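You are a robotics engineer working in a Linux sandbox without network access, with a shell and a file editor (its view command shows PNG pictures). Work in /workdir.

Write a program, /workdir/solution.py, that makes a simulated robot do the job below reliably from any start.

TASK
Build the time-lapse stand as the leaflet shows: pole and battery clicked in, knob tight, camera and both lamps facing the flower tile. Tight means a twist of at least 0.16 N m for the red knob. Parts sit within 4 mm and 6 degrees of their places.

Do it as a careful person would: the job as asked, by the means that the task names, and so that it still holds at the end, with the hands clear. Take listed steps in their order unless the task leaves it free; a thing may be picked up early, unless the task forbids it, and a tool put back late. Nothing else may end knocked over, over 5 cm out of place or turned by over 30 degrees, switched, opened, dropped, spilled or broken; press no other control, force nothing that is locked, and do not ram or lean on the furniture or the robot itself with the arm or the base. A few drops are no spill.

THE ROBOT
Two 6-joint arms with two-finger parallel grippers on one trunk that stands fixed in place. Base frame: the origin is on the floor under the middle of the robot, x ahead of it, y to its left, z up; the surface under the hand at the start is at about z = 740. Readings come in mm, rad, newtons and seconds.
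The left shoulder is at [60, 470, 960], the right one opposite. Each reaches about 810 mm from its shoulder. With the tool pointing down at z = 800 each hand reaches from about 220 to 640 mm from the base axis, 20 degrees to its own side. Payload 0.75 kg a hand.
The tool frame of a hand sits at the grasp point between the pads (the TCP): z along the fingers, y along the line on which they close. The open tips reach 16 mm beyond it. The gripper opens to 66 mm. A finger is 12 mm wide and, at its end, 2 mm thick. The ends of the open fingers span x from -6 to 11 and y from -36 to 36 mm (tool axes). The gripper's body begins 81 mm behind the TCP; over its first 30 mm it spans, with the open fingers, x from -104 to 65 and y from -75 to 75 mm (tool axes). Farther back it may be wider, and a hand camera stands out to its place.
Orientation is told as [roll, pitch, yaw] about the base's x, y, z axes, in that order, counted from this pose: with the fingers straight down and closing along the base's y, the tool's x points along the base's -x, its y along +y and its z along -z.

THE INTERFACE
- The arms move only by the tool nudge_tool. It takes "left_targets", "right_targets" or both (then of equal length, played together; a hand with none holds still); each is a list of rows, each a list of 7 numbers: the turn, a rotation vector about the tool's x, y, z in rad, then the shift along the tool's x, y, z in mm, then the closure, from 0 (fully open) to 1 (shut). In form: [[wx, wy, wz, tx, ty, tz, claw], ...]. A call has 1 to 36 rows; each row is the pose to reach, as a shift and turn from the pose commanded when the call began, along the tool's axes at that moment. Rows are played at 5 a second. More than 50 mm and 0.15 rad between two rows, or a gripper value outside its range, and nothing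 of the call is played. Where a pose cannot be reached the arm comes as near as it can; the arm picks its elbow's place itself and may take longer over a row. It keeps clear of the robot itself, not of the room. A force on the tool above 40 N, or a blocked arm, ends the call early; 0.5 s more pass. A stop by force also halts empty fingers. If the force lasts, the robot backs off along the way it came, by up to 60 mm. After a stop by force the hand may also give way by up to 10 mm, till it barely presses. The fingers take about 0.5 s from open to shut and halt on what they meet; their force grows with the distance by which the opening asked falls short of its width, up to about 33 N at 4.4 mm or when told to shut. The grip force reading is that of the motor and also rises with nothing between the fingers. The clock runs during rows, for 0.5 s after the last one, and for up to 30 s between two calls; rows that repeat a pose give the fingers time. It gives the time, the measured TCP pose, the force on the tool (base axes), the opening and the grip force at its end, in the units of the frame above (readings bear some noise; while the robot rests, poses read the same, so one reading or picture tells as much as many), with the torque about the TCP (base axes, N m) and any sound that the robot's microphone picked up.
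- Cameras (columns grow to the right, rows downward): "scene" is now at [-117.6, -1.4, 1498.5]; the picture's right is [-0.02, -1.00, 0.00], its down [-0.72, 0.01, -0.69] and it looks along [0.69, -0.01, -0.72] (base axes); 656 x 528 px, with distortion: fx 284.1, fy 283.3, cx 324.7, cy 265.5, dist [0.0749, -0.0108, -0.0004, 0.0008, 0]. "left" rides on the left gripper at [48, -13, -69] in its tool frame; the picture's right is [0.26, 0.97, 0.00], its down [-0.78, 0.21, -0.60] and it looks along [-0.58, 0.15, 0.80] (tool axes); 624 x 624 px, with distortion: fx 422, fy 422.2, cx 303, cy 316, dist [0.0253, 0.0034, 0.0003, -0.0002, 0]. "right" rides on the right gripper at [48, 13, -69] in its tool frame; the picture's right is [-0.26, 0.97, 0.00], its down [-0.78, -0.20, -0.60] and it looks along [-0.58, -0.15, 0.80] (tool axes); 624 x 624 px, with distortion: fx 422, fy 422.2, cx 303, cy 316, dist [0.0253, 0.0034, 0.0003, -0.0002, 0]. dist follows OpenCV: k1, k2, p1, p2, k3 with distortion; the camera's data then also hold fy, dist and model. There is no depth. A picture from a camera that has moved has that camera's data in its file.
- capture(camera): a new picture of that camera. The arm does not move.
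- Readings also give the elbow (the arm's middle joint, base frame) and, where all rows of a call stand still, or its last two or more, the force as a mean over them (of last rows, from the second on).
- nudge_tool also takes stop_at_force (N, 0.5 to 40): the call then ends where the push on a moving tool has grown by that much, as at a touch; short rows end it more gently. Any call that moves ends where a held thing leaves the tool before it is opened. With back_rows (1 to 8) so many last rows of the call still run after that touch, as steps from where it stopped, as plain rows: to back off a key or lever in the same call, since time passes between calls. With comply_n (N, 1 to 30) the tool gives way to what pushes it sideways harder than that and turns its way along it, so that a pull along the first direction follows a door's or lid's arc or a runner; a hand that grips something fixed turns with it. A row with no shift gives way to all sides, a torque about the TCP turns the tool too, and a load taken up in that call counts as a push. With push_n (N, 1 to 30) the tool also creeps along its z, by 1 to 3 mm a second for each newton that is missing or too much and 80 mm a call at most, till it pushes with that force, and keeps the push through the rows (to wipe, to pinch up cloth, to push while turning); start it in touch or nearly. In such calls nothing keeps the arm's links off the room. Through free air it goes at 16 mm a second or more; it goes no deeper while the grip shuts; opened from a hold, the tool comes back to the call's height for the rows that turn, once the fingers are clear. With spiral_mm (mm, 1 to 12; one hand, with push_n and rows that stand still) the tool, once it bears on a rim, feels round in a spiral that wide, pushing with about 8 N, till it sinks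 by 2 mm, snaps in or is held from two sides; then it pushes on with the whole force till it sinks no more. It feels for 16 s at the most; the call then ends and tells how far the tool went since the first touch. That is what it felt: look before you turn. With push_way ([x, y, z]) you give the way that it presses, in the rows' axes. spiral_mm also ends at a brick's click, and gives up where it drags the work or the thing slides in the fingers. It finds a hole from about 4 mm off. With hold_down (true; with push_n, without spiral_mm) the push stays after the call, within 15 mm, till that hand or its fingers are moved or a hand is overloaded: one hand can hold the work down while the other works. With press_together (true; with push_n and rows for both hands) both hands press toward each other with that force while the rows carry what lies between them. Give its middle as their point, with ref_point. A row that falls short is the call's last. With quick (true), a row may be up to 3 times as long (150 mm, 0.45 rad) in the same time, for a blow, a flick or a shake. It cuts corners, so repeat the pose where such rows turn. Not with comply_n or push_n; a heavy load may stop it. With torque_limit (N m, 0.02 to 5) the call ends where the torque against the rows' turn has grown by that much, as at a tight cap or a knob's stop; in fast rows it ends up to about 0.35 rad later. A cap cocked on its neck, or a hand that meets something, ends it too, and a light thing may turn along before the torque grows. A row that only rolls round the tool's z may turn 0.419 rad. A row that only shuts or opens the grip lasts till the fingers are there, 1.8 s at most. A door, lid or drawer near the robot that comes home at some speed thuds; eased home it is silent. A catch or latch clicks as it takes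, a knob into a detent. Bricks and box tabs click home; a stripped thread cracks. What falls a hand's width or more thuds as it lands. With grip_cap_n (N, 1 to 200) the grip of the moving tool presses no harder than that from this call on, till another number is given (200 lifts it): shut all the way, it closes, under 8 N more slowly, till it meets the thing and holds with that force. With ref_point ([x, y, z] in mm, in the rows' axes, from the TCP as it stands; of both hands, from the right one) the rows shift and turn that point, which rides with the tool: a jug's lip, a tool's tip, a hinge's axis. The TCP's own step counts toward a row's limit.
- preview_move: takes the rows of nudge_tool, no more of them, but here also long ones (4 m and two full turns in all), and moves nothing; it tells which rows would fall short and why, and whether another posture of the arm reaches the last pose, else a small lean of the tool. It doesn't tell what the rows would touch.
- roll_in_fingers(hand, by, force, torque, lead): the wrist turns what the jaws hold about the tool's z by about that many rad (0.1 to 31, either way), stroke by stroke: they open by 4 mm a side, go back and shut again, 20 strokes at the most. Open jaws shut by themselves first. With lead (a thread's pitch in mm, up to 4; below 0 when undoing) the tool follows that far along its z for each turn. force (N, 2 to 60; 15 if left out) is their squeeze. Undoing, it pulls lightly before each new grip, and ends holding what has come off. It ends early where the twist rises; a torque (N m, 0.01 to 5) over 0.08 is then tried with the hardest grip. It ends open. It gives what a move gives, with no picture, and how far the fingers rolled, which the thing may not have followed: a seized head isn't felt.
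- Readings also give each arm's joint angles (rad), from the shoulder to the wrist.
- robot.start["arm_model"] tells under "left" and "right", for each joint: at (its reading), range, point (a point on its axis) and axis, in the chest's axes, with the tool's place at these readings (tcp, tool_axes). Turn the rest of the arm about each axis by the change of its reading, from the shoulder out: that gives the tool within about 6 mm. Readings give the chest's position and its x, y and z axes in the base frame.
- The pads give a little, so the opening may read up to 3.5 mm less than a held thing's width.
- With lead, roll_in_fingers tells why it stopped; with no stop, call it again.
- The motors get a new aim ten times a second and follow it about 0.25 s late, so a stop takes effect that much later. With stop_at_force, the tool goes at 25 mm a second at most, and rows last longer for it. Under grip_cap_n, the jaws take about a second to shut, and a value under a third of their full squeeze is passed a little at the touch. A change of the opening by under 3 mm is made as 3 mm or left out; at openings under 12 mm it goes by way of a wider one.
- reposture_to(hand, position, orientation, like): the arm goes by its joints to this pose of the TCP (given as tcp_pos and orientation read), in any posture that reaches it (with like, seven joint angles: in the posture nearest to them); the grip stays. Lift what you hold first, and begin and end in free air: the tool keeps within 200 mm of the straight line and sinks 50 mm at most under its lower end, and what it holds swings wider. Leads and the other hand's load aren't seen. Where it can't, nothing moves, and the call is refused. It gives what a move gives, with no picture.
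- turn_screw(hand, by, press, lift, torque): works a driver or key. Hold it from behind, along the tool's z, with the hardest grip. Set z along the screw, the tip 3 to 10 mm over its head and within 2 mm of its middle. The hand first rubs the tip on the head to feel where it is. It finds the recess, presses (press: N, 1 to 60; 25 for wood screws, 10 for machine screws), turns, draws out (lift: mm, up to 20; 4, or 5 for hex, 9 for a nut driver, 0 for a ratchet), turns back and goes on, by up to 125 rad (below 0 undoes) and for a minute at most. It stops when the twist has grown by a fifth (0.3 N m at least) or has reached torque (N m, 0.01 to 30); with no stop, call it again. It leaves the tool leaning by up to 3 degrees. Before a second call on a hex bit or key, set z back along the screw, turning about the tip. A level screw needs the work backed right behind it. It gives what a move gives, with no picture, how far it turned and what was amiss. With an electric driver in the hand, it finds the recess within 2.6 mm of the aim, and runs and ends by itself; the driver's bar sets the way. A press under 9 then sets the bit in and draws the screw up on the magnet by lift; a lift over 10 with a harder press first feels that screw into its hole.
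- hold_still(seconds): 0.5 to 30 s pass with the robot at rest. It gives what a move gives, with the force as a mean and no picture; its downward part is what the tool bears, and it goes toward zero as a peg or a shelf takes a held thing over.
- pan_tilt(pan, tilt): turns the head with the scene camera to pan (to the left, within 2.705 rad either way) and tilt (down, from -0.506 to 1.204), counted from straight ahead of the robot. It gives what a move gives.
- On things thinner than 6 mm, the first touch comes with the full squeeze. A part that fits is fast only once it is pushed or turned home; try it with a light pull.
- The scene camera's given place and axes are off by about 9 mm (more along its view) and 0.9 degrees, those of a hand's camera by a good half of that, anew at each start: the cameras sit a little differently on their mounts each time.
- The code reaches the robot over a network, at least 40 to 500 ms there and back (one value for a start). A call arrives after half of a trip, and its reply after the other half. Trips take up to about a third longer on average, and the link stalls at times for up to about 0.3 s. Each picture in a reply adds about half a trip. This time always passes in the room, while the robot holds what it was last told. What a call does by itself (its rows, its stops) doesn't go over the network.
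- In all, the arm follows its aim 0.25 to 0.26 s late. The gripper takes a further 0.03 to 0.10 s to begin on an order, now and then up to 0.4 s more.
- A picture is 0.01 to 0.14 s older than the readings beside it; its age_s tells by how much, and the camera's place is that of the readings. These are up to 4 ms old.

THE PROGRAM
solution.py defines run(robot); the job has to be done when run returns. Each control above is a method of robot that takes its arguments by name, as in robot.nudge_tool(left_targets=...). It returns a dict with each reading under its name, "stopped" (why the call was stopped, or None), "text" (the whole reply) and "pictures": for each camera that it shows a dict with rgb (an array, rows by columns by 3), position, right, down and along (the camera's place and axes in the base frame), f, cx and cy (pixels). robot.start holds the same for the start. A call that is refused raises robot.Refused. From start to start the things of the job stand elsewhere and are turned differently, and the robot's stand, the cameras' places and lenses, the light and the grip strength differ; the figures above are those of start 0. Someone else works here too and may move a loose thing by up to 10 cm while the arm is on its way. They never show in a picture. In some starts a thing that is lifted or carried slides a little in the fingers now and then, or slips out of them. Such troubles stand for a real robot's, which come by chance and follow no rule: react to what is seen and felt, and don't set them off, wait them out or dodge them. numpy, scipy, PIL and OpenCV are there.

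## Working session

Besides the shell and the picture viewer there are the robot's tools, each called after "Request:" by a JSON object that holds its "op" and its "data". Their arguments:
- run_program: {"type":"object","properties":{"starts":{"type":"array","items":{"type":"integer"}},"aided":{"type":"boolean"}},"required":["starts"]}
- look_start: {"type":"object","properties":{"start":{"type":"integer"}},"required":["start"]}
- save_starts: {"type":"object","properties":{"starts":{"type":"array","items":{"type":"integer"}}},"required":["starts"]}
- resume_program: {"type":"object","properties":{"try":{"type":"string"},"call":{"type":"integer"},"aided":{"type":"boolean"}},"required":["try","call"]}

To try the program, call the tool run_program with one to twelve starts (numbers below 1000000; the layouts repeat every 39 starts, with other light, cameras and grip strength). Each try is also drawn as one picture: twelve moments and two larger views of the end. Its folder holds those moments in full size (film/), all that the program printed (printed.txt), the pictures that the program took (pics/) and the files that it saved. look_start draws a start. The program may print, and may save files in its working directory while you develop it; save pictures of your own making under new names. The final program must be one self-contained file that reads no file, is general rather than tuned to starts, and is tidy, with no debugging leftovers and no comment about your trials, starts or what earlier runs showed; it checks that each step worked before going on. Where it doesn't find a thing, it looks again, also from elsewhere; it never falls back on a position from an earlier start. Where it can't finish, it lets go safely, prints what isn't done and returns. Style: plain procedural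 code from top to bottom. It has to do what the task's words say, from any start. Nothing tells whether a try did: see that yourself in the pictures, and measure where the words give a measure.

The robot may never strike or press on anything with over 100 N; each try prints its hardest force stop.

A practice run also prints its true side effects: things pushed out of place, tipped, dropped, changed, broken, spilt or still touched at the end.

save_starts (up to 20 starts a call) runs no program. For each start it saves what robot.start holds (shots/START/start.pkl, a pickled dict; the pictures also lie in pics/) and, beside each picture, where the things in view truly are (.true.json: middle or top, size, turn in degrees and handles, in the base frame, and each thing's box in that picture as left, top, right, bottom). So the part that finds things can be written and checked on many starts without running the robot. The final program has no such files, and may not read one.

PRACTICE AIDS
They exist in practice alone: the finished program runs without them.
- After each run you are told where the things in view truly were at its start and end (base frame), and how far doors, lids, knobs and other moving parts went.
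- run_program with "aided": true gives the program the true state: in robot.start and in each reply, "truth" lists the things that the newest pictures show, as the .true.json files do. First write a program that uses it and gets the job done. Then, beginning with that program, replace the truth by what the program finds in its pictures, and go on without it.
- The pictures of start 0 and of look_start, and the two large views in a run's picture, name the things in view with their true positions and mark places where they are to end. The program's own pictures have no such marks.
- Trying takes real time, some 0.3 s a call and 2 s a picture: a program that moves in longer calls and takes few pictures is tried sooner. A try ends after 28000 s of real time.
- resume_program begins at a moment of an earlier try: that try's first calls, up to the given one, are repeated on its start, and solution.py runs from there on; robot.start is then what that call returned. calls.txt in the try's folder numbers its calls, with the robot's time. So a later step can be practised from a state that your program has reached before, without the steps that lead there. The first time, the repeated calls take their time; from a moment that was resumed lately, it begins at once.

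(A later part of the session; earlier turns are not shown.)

```bash
cd /workdir; ls; wc -l src/*.py dev/*.py; cat src/10_geometry.py src/20_shapes.py
```

```text
dev
pics
runs
shots
solution.py
src
start0
   103 src/10_geometry.py
   156 src/20_shapes.py
   179 src/30_arms.py
   143 src/40_paths.py
   214 src/50_vision.py
   277 src/60_finding.py
    50 src/62_calibrate.py
   125 src/64_survey.py
   153 src/70_planning.py
    39 src/80_handling.py
    14 dev/armerr.py
    37 dev/armfit.py
     5 dev/build.py
    17 dev/calall.py
    23 dev/calib.py
    16 dev/colstat.py
    48 dev/data.py
    55 dev/ex.py
    30 dev/findall.py
    15 dev/fitbase.py
    19 dev/fitfing.py
    45 dev/fitfing2.py
    51 dev/fitfing3.py
    39 dev/fitparts.py
    27 dev/fric.py
    19 dev/fric2.py
    43 dev/fric3.py
    47 dev/kin.py
    12 dev/lay.py
    15 dev/lm.py
    43 dev/mods.py
    19 dev/mont.py
    11 dev/pics.py
    13 dev/plot.py
    10 dev/show.py
  1439 dev/sol.py
    39 dev/tune.py
   180 dev/vis.py
    39 dev/wrap.py
  3809 total
"""Builds the time-lapse stand in the order of the leaflet.

The hand cameras find each thing by its colour and measure it by fitting the edges of a shape model.
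A planner chooses arms, grasps and, where one grasp will not do, places to put a part down in between.
Lengths are in mm and angles in rad. A pose is a 4 x 4 matrix.
"""
import cv2
import numpy as np
from scipy.optimize import least_squares
from scipy.spatial.transform import Rotation

TABLE = 740.0
X, Y, Z = np.eye(3)
EYE = np.eye(4)


class Trouble(Exception):
    """A step that could not be carried out."""


class Record:
    """Named values."""

    def __init__(self, **values):
        vars(self).update(values)


job = Record()


# ---------------------------------------------------------------- geometry

def shift(p):
    p = np.asarray(p, float)
    M = np.tile(EYE, p.shape[:-1] + (1, 1))
    M[..., :3, 3] = p
    return M


def turn(axis, angle=1.0):
    v = np.asarray(axis, float) * np.asarray(angle, float)[..., None]
    M = np.tile(EYE, v.shape[:-1] + (1, 1))
    M[..., :3, :3] = Rotation.from_rotvec(v.reshape(-1, 3)).as_matrix().reshape(v.shape[:-1] + (3, 3))
    return M


def inv(M):
    N = M.copy()
    N[..., :3, :3] = M[..., :3, :3].swapaxes(-1, -2)
    N[..., :3, 3:] = -N[..., :3, :3] @ M[..., :3, 3:]
    return N


def apply(M, P):
    if np.ndim(P) == 1:
        return M[..., :3, :3] @ P + M[..., :3, 3]
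    return P @ M[..., :3, :3].swapaxes(-1, -2) + M[..., None, :3, 3]


def norm(v):
    return np.linalg.norm(v, axis=-1)


def unit(v):
    return v / np.maximum(norm(v), 1e-9)[..., None]


def rotvec(M):
    return Rotation.from_matrix(M[..., :3, :3].reshape(-1, 3, 3)).as_rotvec().reshape(M.shape[:-2] + (3,))


def twist(x, centre=np.zeros(3)):
    """The motion that turns by x[:3] about centre and shifts by x[3:]."""
    return shift(centre + x[..., 3:]) @ turn(x[..., :3]) @ shift(-centre)


def untwist(M, centre=np.zeros(3)):
    return np.concatenate([rotvec(M), apply(M, centre) - centre], -1)


def between(A, B, count):
    """Poses on the straight way from A to B, without A."""
    x = untwist(B @ inv(A), A[:3, 3])
    return twist(np.linspace(0, 1, count + 1)[1:, None] * x, A[:3, 3]) @ A


def heading(M):
    return np.arctan2(M[..., 1, 0], M[..., 0, 0])


def tilt(M):
    return np.arccos(np.clip(M[..., 2, 2], -1, 1))


def grid(*axes):
    return np.stack(np.meshgrid(*axes, indexing='ij'), -1).reshape(-1, len(axes))


def some(items, count):
    """At most count of the items, evenly spread."""
    return items[np.linspace(0, len(items) - 1, min(count, len(items))).astype(int)]


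# ---------------------------------------------------------------- shape models

def prism(outline, z0, z1, colour, top=None, at=EYE, radius=0.0, smooth=False, solid=True, drawn=True):
    """A convex solid, as a list of one. radius rounds its edges; one that is not solid is a hole or a print."""
    rings = apply(at, np.array([np.c_[outline, [z0] * len(outline)],
                                np.c_[outline if top is None else top, [z1] * len(outline)]], float))
    sides = unit(np.cross(np.roll(rings[0], -1, 0) - rings[0], rings[1] - rings[0]))
    normals = np.r_[sides, [-at[:3, 2], at[:3, 2]]]
    planes = np.c_[normals, (normals * np.r_[rings[0], rings[:, 0]]).sum(1)]
    return [Record(rings=rings, planes=planes, colour=colour, radius=radius, smooth=smooth, solid=solid,
                            drawn=drawn)]


def rectangle(x0, x1, y0, y1):
    y0, y1 = sorted((y0, y1))
    return [(x0, y0), (x1, y0), (x1, y1), (x0, y1)]


def box(x, y, length, width, z0, z1, colour, **more):
    return prism(rectangle(x - length / 2, x + length / 2, y - width / 2, y + width / 2), z0, z1, colour, **more)


def socket(x, y, length, width, wall, z0, z1, colour):
    return [solid for side in (-1, 1) for solid in
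            box(x + side * (length + wall) / 2, y, wall, width + 2 * wall, z0, z1, colour)
            + box(x, y + side * (width + wall) / 2, length, wall, z0, z1, colour)]


def cylinder(x, y, r, z0, z1, colour, sides=24, **more):
    a = (np.arange(sides) + 0.5) * 2 * np.pi / sides
    return prism(np.c_[x + r * np.cos(a), y + r * np.sin(a)], z0, z1, colour, smooth=sides > 8, **more)


def outside(shape, P):
    """How far points lie outside a shape, at least; negative inside."""
    return np.maximum.reduceat(P @ shape.planes[:, :3].T - shape.planes[:, 3], shape.first, -1).min(-1)


def hidden(shape, eye, P, pad=0.0):
    """Whether the shape stands between the eye and each point."""
    towards = (P - eye) @ shape.planes[:, :3].T
    t = (shape.planes[:, 3] + pad - shape.planes[:, :3] @ eye) / np.where(np.abs(towards) < 1e-9, 1e-9, towards)
    enters = np.maximum.reduceat(np.where(towards < 0, t, 0), shape.first, 1)
    leaves = np.minimum.reduceat(np.where(towards >= 0, t, 1), shape.first, 1)
    return (np.maximum(enters, 0) < np.minimum(leaves, 1)).any(1)


def edge_points(solid, step):
    """Rows of point, direction, both face normals, rounding, smoothness and solidity along a solid's edges."""
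    N = solid.planes[:, :3]
    k = len(N) - 2
    core = solid.rings - solid.radius * np.array(
        [[np.linalg.solve(N[[(j - 1) % k, j, k + end]], np.ones(3)) for j in range(k)] for end in (0, 1)])
    rows = []
    for j in range(k):
        for a, b, n1, n2, smooth in ((core[0, j], core[0, (j + 1) % k], N[j], N[k], False),
                                     (core[1, j], core[1, (j + 1) % k], N[j], N[k + 1], False),
                                     (core[0, j], core[1, j], N[(j - 1) % k], N[j], solid.smooth)):
            length = norm(b - a)
            count = round(length / step / (1 if length < 80 else 1.6)) or int(solid.smooth and not smooth)
            rows += [np.r_[a + (i + 0.5) / count * (b - a), (b - a) / length, n1 if solid.solid else -n1, n2,
                           solid.radius, smooth, solid.solid] for i in range(count)]
    return rows


def make_shape(solids, step=2.5):
    """Joins solids into a shape: its planes, points on its edges, and coloured points inside it and on it."""
    full = [s for s in solids if s.solid]
    shape = Record(solids=full, planes=np.vstack([s.planes for s in full]),
                   first=np.cumsum([0] + [len(s.planes) for s in full[:-1]]),
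                   corners=np.vstack([s.rings.reshape(-1, 3) for s in full]))
    shape.middle = (shape.corners.min(0) + shape.corners.max(0)) / 2
    shape.half = shape.corners.max(0) - shape.middle

    rows = np.array([row for s in solids if s.drawn for row in edge_points(s, step)])
    n1, n2, radius = rows[:, 6:9], rows[:, 9:12], rows[:, 12]
    cosine = (n1 * n2).sum(1)
    sharp = rows[:, :3] + (radius / (1 + cosine))[:, None] * (n1 + n2)
    a, b, c = [outside(shape, sharp + 0.12 * (u * n1 + v * n2)) < 0 for u, v in ((1, -1), (-1, 1), (1, 1))]
    square = np.abs(cosine) < 0.1
    hollow = square & c & (a ^ b) & (radius == 0)
    n1[hollow & a] *= -1
    n2[hollow & b] *= -1
    keep = (rows[:, 14] == 0) | hollow | ~np.where(square, a | b | c, c)
    shape.points, shape.along, shape.n1, shape.n2 = np.split(rows[keep, :12], 4, 1)
    shape.radius, shape.smooth, shape.hollow = radius[keep], rows[keep, 13] > 0, hollow[keep]

    cells = shape.middle + (2 * np.random.default_rng(0).random((9000, 3)) - 1) * shape.half
    depth = np.maximum.reduceat(cells @ shape.planes[:, :3].T - shape.planes[:, 3], shape.first, 1)
    colours = np.array([s.colour for s in full])[depth.argmin(1)]
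    filling = [(c, cells[(colours == c) & (depth.min(1) < -1)]) for c in set(colours) - {NONE}]
    total = sum(len(P) ** 0.5 for c, P in filling)
    shape.filling = [(c, P[:int(90 * len(P) ** 0.5 / total) + 1]) for c, P in filling if len(P)]
    shape.colour = max(filling, key=lambda f: len(f[1]))[0]

    inside = np.flatnonzero(depth.min(1) < 0)
    owners = [full[i] for i in depth.argmin(1)[inside]]
    faces = np.array([s.planes[(s.planes @ np.r_[p, -1]).argmax()] for s, p in zip(owners, cells[inside])])
    skin = cells[inside] - depth.min(1)[inside, None] * faces[:, :3]
    bare = np.flatnonzero(outside(shape, skin + 0.3 * faces[:, :3]) > 0.1)[:260]
    shape.skin, shape.skin_normals, shape.skin_colours = skin[bare], faces[bare, :3], colours[inside][bare]
    return shape


DARK, METAL, ORANGE, RED, GREEN, WHITE, WOOD, PAPER, TOP, NONE = range(10)
LAMP_HEAD = shift([0, -9.5, 91]) @ turn(X, 0.44)
LOBES = np.arange(6) * np.pi / 3
SHAPES = {
    'base': make_shape(
        box(0, 0, 250, 190, 0, 20, DARK, radius=4) + socket(0, -40, 57.3, 57.3, 4.75, 20, 24, METAL)
        + socket(102, -40, 18.5, 18.5, 4.8, 20, 38, METAL) + socket(-102, -40, 18.5, 18.5, 4.8, 20, 38, METAL)
        + socket(0, 65, 26.5, 26.5, 4.8, 20, 46, METAL) + socket(78, 65, 56.5, 26.5, 4.8, 20, 32, ORANGE), 3),
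    'lamp board': make_shape(
        box(0, 0, 190, 240, 0, 6, WOOD) + socket(-45, 70, 26.6, 26.6, 4.8, 6, 20, WOOD)
        + socket(50, 70, 18.6, 18.6, 4.8, 6, 20, WOOD) + socket(50, -10, 18.6, 18.6, 4.8, 6, 20, WOOD), 3),
    'boom board': make_shape(
        box(0, 0, 200, 240, 0, 6, WOOD) + box(30, 70, 10, 40, 6, 17, WOOD) + box(70, 70, 10, 40, 6, 17, WOOD), 3),
    'leaflet': make_shape(
        prism(rectangle(-211, 211, -96, -93), 0, 265, PAPER, top=rectangle(-211, 211, 54, 57))
        + prism(rectangle(-205, 205, -92, 96), 0, 262, NONE, top=rectangle(-205, 205, 57, 70), drawn=False), 4),
    'battery': make_shape(box(0, 0, 56, 26, 0, 36, ORANGE, radius=2), 2),
    'tile': make_shape(box(0, 0, 56, 56, 0, 16, WHITE), 2),
    'lamp': make_shape(
        box(0, 0, 18, 18, 0, 82.3, DARK, radius=1.2) + box(0, 0, 44, 13.7, -16, 16, DARK, radius=2, at=LAMP_HEAD)),
    'pole': make_shape(
        box(0, 0, 26, 26, 0, 140, METAL, radius=0.8) + box(0, 0, 16, 16, 137, 163.5, METAL, radius=0.8)
        + cylinder(0, 0, 3.6, 162, 174, METAL, sides=12)),
    'boom': make_shape(
        socket(0, 0, 16.7, 16.7, 7.7, 0, 24, DARK) + prism(rectangle(-11, 11, -81, -9.5), 0, 16, DARK, radius=1)
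        + prism(rectangle(-11, 11, 9.5, 66), 0, 9.7, DARK, radius=1) + socket(0, -105, 56.9, 40.9, 4.8, 0, 12, DARK)
        + box(0, -105, 56.9, 40.9, 0, 4.3, DARK) + cylinder(0, -105, 13.4, 4.29, 4.3, DARK, sides=8, solid=False)
        + cylinder(0, 52, 4, 9, 38, METAL, sides=12)),
    'knob': make_shape(
        cylinder(0, 0, 9.3, 0, 12, RED, sides=16) + cylinder(0, 0, 15.8, 11.3, 24.7, RED, radius=1)
        + [s for a in LOBES for s in cylinder(13.7 * np.cos(a), 13.7 * np.sin(a), 5.8, 11.3, 24.7, RED, sides=12,
                                              radius=1)], 2),
    'camera': make_shape(
        box(0, 0, 56, 40, 10, 36, GREEN, radius=3) + cylinder(0, 0, 10.5, 0, 11, DARK)
        + box(0, 0, 50, 34, 27, 36.8, NONE) + box(0, 0, 46, 30, 36.79, 36.8, NONE, solid=False), 2),
    'weight': make_shape(
        cylinder(0, 0, 19, 0, 20, METAL, sides=32) + cylinder(0, 0, 4.6, 19.99, 20, METAL, sides=12, solid=False), 2),
}
FINGER_SHAPES = {}


def finger_shape(opening):
    """Both fingers in the tool's frame."""
    half = round(opening * 2) / 4
    if half not in FINGER_SHAPES:
        FINGER_SHAPES[half] = make_shape([solid for s in (1, -1) for solid in prism(
            rectangle(-22.8, 22.2, s * (half + 5.9), s * (half + 29.9)), -48.6, 15.8, DARK,
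            top=rectangle(-0.5, 9.5, s * half, s * (half + 1.6))) + prism(
            rectangle(-26, 27, s * (half + 6), s * (half + 33)), -64, -44, DARK, drawn=False)], 1.5)
    return FINGER_SHAPES[half]
```

```bash
cd /workdir; cat src/30_arms.py src/40_paths.py
```

```text
# ---------------------------------------------------------------- the arms

UPPER_ARM, UPPER_OFFSET, FOREARM, HAND = np.hypot(300, 59.55), np.arctan2(59.55, 300), 300.0, 199.7
LOWEST = np.array([-1.9, -1.2, UPPER_OFFSET + 0.3, -2.3, 0.25, -2.95])
HIGHEST = np.array([1.9, 1.17, 2.85, 2.3, 2.12, 2.95])
# Where friction leaves each joint, from its command, after it has moved down and up its range; what each mm of the
# wrist's reach adds to that; and the joints' stiffness.
LAG = np.array([[1, -14, 25, 4, 7, 3], [-1, -16, 1, -3, -1, -3]]) * 1e-3
LAG_PER_MM = np.array([[0, 78, -42, 0, 0, 0], [0, 24, -23, 0, 0, 0]]) * 1e-6
STIFFNESS = np.array([80, 285, 320, 100, 107, 20]) * 1e3
# Spread of the joints' zero points, the shoulder's pose and the hand's pose.
CALIBRATION_SPREAD = np.r_[[0.012] * 3, [0.044] * 3, [0.005] * 3, 8, 5, 1.5, [0.005] * 3, [1.5] * 3]
OPEN = 66.0


def read_tool(name):
    turned = Rotation.from_euler('xyz', job.reading[name + '_orientation']).as_rotvec()
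    return shift(job.reading[name + '_tcp_pos']) @ turn(turned) @ turn(Y, np.pi)


def camera_pose(picture):
    M = shift(picture['position'])
    M[:3, :3] = Rotation.from_matrix(np.array([picture['right'], picture['down'], picture['along']]).T).as_matrix()
    return M


def make_arm(name, side):
    arm = Record(name=name, side=side, shoulder=np.array([60, 470 * side, 960.0]), errors=np.zeros(18),
                          held=None, grip=None, claw=0.0, sightings=[], doubt=(0.05, 8.0))
    arm.mount = arm.camera = inv(read_tool(name)) @ camera_pose(job.reading['pictures'][name])
    take_reading(arm)
    start_afresh(arm)
    arm.rest = solve(arm, shift([250, 420 * side, 1080]) @ turn(Z, -0.25 * side) @ turn(Y, np.pi))[0]
    return arm


def chain(arm, q):
    """The elbow's place and the tool's pose as the motors tell them."""
    upper = shift(arm.shoulder) @ turn(Z, q[..., 0]) @ turn(Y, q[..., 1]) @ shift([59.55, 0, 300])
    wrist = upper @ turn(Y, q[..., 2]) @ shift(FOREARM * Z) @ turn(Z, q[..., 3]) @ turn(Y, q[..., 4])
    return upper[..., :3, 3], wrist @ turn(Z, q[..., 5]) @ shift(HAND * Z)


def joints_for(arm, M):
    """The joint angles at which the motors tell the pose M, with the wrist bent forwards."""
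    w = M[..., :3, 3] - HAND * M[..., :3, 2] - arm.shoulder
    waist = np.arctan2(w[..., 1], w[..., 0])
    bend = np.arccos(np.clip((norm(w) ** 2 - UPPER_ARM ** 2 - FOREARM ** 2) / (2 * UPPER_ARM * FOREARM), -1, 1))
    lean = (np.arctan2(norm(w[..., :2]), w[..., 2])
            - np.arctan2(FOREARM * np.sin(bend), UPPER_ARM + FOREARM * np.cos(bend)))
    W = turn(Y, -lean - bend) @ turn(Z, -waist) @ M
    return np.stack([waist, lean - UPPER_OFFSET, bend + UPPER_OFFSET, np.arctan2(W[..., 1, 2], W[..., 0, 2]),
                     tilt(W), np.arctan2(W[..., 2, 1], -W[..., 2, 0])], -1)


def tool_pose(arm, q=None, errors=None):
    """Where the tool truly is at these joint readings, by the arm's calibration."""
    errors = arm.errors if errors is None else errors
    told = chain(arm, (arm.q if q is None else q) + errors[:6])[1]
    return twist(errors[6:12], arm.shoulder) @ told @ twist(errors[12:])


def solve(arm, M):
    """The joint readings that put the tool truly at M, and how far they keep from their limits."""
    q = joints_for(arm, inv(twist(arm.errors[6:12], arm.shoulder)) @ M @ inv(twist(arm.errors[12:]))) - arm.errors[:6]
    return q, np.minimum(q - LOWEST, HIGHEST - q).min(-1)


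def take_reading(arm):
    arm.q = joints_for(arm, read_tool(arm.name))
    arm.opening = job.reading[arm.name + '_width']
    arm.force = np.array(job.reading[arm.name + '_wrist_force'])
    if arm.held is not None:
        arm.held.pose = tool_pose(arm) @ arm.grip


def note(reading):
    job.reading = reading
    for arm in job.arms:
        take_reading(arm)


def send(arm, commands, **options):
    """Plays commanded poses as they are. Returns why the robot stopped early, or None."""
    for start in range(0, len(commands), 36):
        part = commands[start:start + 36]
        rows = np.c_[untwist(inv(arm.command) @ part), [arm.claw] * len(part)]
        note(job.robot.nudge_tool(**{arm.name + '_targets': rows.tolist()}, **options))
        arm.command = part[-1]
        if job.reading['stopped']:
            start_afresh(arm)
            return job.reading['stopped']
    return None


def start_afresh(arm):
    """After a stop the robot takes the measured pose as the commanded one."""
    arm.command, arm.goal, arm.aim = read_tool(arm.name), tool_pose(arm), arm.q
    arm.way, arm.trim = np.zeros(6), np.zeros(6)


def commands_for(arm, q, way):
    """The poses to command so that the joints, moving this way, come to rest at q in spite of their friction."""
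    reach = norm((apply(chain(arm, q)[1], -HAND * Z) - arm.shoulder)[..., :2])[..., None]
    down, up = (LAG[i] + reach * LAG_PER_MM[i] for i in (0, 1))
    return chain(arm, q + arm.trim - (down * (1 - way) + up * (1 + way)) / 2)[1]


def play(arm, path, step=35.0, learn=0.0, start=None, **options):
    """Moves through joint readings, at most step mm a row. In free air it can learn a share of its miss."""
    commands = [arm.command]
    start = arm.aim if start is None else start
    for goal in path:
        for count in range(1, 400):
            q = np.linspace(start, goal, count + 1)
            ways = np.clip(arm.way + (q[1:] - start) / 0.002, -1, 1)
            poses = commands_for(arm, q[1:], ways)
            moves = untwist(inv(np.r_[commands[-1][None], poses[:-1]]) @ poses)
            if (norm(moves[:, :3]).max() < 0.14 and norm(moves[:, 3:]).max() < 48 and np.abs(q[1] - q[0]).max() < 0.15
                    and norm(np.diff(chain(arm, q)[1][:, :3, 3], axis=0)).max() <= step):
                break
        commands += list(poses)
        start, arm.way = goal, ways[-1]
    arm.aim = start
    stopped = send(arm, np.array(commands[1:]), **options)
    if not stopped:
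        arm.trim = np.clip(arm.trim + learn * (arm.aim - arm.q), -0.03, 0.03)
    return stopped


def glide(arm, *poses, step=15.0, **options):
    """Moves the tool through poses on straight lines."""
    line = []
    for start, M in zip((arm.goal, *poses), poses):
        x = untwist(M @ inv(start), start[:3, 3])
        line += list(between(start, M, int(max(norm(x[3:]) / step, norm(x[:3]) / (0.006 * step))) + 1))
    path, margin = solve(arm, np.array(line))
    if margin.min() < -0.15:
        raise Trouble('the %s arm cannot follow a straight line there' % arm.name)
    arm.goal = poses[-1]
    return play(arm, path, step * 1.5, **options)


def miss_at(arm, M, point):
    """The turn, and the shift of a point of the tool, that would bring the tool to M."""
    now = tool_pose(arm)
    return untwist(M @ inv(now), apply(now, point))


def settle(arm, M, across=0.8, upright=1.5, point=np.zeros(3), back=6 * Z, tries=6):
    """Comes to M, always from the same side, till a point of the tool is near its place. Gives the miss that is left."""
    for _ in range(tries):
        glide(arm, shift(back) @ M, M, learn=0.7)
        miss = miss_at(arm, M, point)
        if norm(miss[3:5]) < across and abs(miss[5]) < upright and norm(miss[:3]) < across / 70:
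            break
    return miss


def set_opening(arm, opening, **options):
    arm.claw = float(np.clip(1 - opening / OPEN, 0, 1))
    return send(arm, arm.command[None], **options)



def relax(arm):
    """Makes the measured pose the commanded one, after a move that the robot has steered by itself."""
    start_afresh(arm)
    position, orientation, like = (job.reading[arm.name + key] for key in ('_tcp_pos', '_orientation', '_joint angles'))
    note(job.robot.reposture_to(hand=arm.name, position=position, orientation=orientation, like=like))
    if job.reading['stopped']:
        start_afresh(arm)


def push_down(arm, force, seconds, **options):
    """Lets the tool sink till it pushes with this force. Gives the robot's reply."""
    send(arm, np.array([arm.command] * int(5 * seconds)), push_n=force, push_way=(-arm.command[2, :3]).tolist(), **options)
    return job.reading

# ---------------------------------------------------------------- free space

HAND_BODY = np.r_[
    np.c_[grid([-22, 22], np.linspace(-75, 75, 9), [-82, -108]), [4] * 36],
    np.c_[grid([-102, -80, -60, -40], [-23, 0, 23], [-92, -135]), [4] * 24],
    np.c_[grid([-15, 15], [-20, 0, 20], [-78]), [3] * 6],
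    [[0, 0, z, 38] for z in (-130, -165, -200)]]
HAND_CAMERA = np.c_[grid([43, 64], [-14, 0, 14], [-61, -84]), [3] * 12]
FINGER_SKIN = np.array([(-0.5 - 22.3 * u + a * (10 + 35 * u), 5.9 * u + b * (1.6 + 22.4 * u), 15.8 - 64.4 * u, 2 * u)
                        for u in (0, 0.08, 0.17, 0.28, 0.42, 0.6, 0.8, 1) for a in (0, 0.5, 1) for b in (0, 1)]
                       + [(x, y, -64, 2) for x in (-26, 27) for y in (6, 33)])


def hand_balls(arm, opening):
    """Balls (x, y, z, radius) that cover the hand, in the tool's frame."""
    finger = FINGER_SKIN + [0, opening / 2, 0, 0]
    return np.r_[finger, finger * [1, -1, 1, 1], HAND_BODY, HAND_CAMERA - [0, 13 * arm.side, 0, 0]]


def limb_points(arm, q, tools):
    """Points along the forearm and the outer half of the upper arm."""
    elbow, wrist = chain(arm, q)[0], apply(tools, -HAND * Z)
    return np.stack([wrist + u * (elbow - wrist) for u in (0.2, 0.35, 0.5, 0.67, 0.83, 1)]
                    + [elbow + u * (arm.shoulder - elbow) for u in (0.25, 0.5)], -2)


def room_left(P, radii, ignore=(), each=False):
    """For each set of balls, or each ball, the least distance to the table, the room and the known things."""
    x, y, z = np.moveaxis(P, -1, 0)
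    free = np.minimum.reduce([z - job.floor, np.maximum(x - 185, z - 845), np.maximum(job.back - x, z - 1030),
                              np.maximum(650 - np.abs(y), z - 1000), 860 - x]) - radii
    radii = np.broadcast_to(radii, free.shape)
    for thing in job.things:
        if thing.pose is None or thing in ignore:
            continue
        near = z - radii < apply(thing.pose, thing.shape.corners)[:, 2].max() + 30
        local = apply(inv(thing.pose), P[near])
        gap = norm(np.maximum(np.abs(local - thing.shape.middle) - thing.shape.half, 0))
        close = gap - radii[near] < 30
        gap[close] = np.maximum(outside(thing.shape, local[close]), np.where(gap[close] > 0, gap[close], -99))
        free[near] = np.minimum(free[near], gap - radii[near])
    return np.minimum(free if each else free.min(-1), 30)


def clearance(arm, q, opening, ignore=(), load=None):
    """How far the arm, and the points of a load in the tool's frame, keep from everything at each of the joints q."""
    tools, balls = tool_pose(arm, q), hand_balls(arm, opening)
    if load is not None:
        balls = np.r_[balls, np.c_[load, np.zeros(len(load))]]
    hand, limbs = apply(tools, balls[:, :3]), limb_points(arm, q, tools)
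    P, radii = np.concatenate([hand, limbs], 1), np.r_[balls[:, 3], [42] * limbs.shape[1]]
    free = room_left(P, radii, ignore)
    plain = balls[:, 3] < 10
    own = norm(hand[:, plain, None] - limbs[:, None, 1:3]).min((1, 2)) - 32
    stand = np.maximum(norm(hand[..., :2] - arm.shoulder[:2]) - 110, hand[..., 2] - 1030).min(1)
    return np.minimum.reduce([free, 2 * own, stand])


def apart(arm, q, other):
    """The distance between this arm at each of the joints q and the other arm where it stands."""
    def balls(a, joints):
        tools = tool_pose(a, joints)
        hand = np.array([[0, 0, -15.0], [0, 45, -80], [0, -45, -80], [-65, 0, -115], [30, 0, -85], [0, 0, -170]])
        return np.concatenate([apply(tools, hand), limb_points(a, joints, tools)], -2)
    return norm(balls(arm, q)[:, :, None] - balls(other, other.q)).min((1, 2)) - 110


def other_arm(arm):
    return job.arms[arm is job.arms[0]]


def load_points(arm):
    if arm.held is None:
        return None
    return apply(arm.grip, np.r_[some(arm.held.shape.points, 70), some(arm.held.shape.corners, 24)])


def free_at(arm, q):
    """The clearance of the arm as it is, with what it holds, at each of the joints q."""
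    return np.minimum(clearance(arm, q, arm.opening, [arm.held], load_points(arm)), apart(arm, q, other_arm(arm)))


def raised(arm, q):
    """Postures above q that can serve as way points."""
    M = tool_pose(arm, q)
    inward = unit((arm.shoulder - M[:3, 3]) * [1, 1, 0])
    moves = [up * Z + back * inward for up, back in ((40, 0), (90, 0), (90, 50), (160, 30), (230, 90))]
    above, margin = solve(arm, shift(moves + [-70 * M[:3, 2]]) @ M)
    return [q] + list(above[margin > -0.02])


def route(arm, goal):
    """A short way through joint readings to the goal that keeps clear of everything."""
    ends = np.array([arm.q, goal])
    end_points, end_room = tool_pose(arm, ends)[:, :3, 3], free_at(arm, ends)
    weights = np.array([450, 450, 350, 130, 180, 110])
    known = {}

    def spare(a, b):
        key = tuple(np.r_[a, b])
        if key not in known:
            q = np.linspace(a, b, int(norm((b - a) * weights) / 14) + 2)
            from_ends = norm(tool_pose(arm, q)[:, None, :3, 3] - end_points)
            known[key] = (free_at(arm, q) - np.minimum((end_room + 0.25 * from_ends).min(1), 28)).min()
        return known[key]

    high = np.r_[(arm.q[0] + goal[0]) / 2, arm.rest[1:5], goal[5]]
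    ways = [[arm.q, a] + via + [b, goal] for a in raised(arm, arm.q) for b in raised(arm, goal)
            for via in ([], [high], [arm.rest])]
    best, most = None, -12
    for way in sorted(ways, key=lambda w: norm(np.diff(w, axis=0) * weights).sum()):
        least = 0
        for a, b in zip(way, way[1:]):
            if least > most:
                least = min(least, spare(a, b))
        if least > most:
            best, most = way, least
        if most > -2:
            break
    if best is None:
        raise Trouble('no free way for the %s arm' % arm.name)
    return [b for a, b in zip(best, best[1:]) if np.abs(b - a).max() > 1e-9] or [goal]


def travel(arm, goal):
    """Takes the arm through free air to these joint readings."""
    other = other_arm(arm)
    if apart(arm, np.linspace(arm.q, goal, 12), other).min() < 40 and np.abs(other.q - other.rest).max() > 0.1:
        park(other)
    way = route(arm, goal)
    arm.goal, arm.trim = tool_pose(arm, goal), np.zeros(6)
    stopped = play(arm, way, 28 if arm.held else 40, start=arm.q)
    if stopped:
        arm.goal = tool_pose(arm)
        raise Trouble('the %s arm was stopped on its way: %s' % (arm.name, stopped))


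def park(arm):
    if np.abs(arm.q - arm.rest).max() > 0.1:
        arm.goal = tool_pose(arm, arm.rest)
        play(arm, route(arm, arm.rest), 40, start=arm.q)
```

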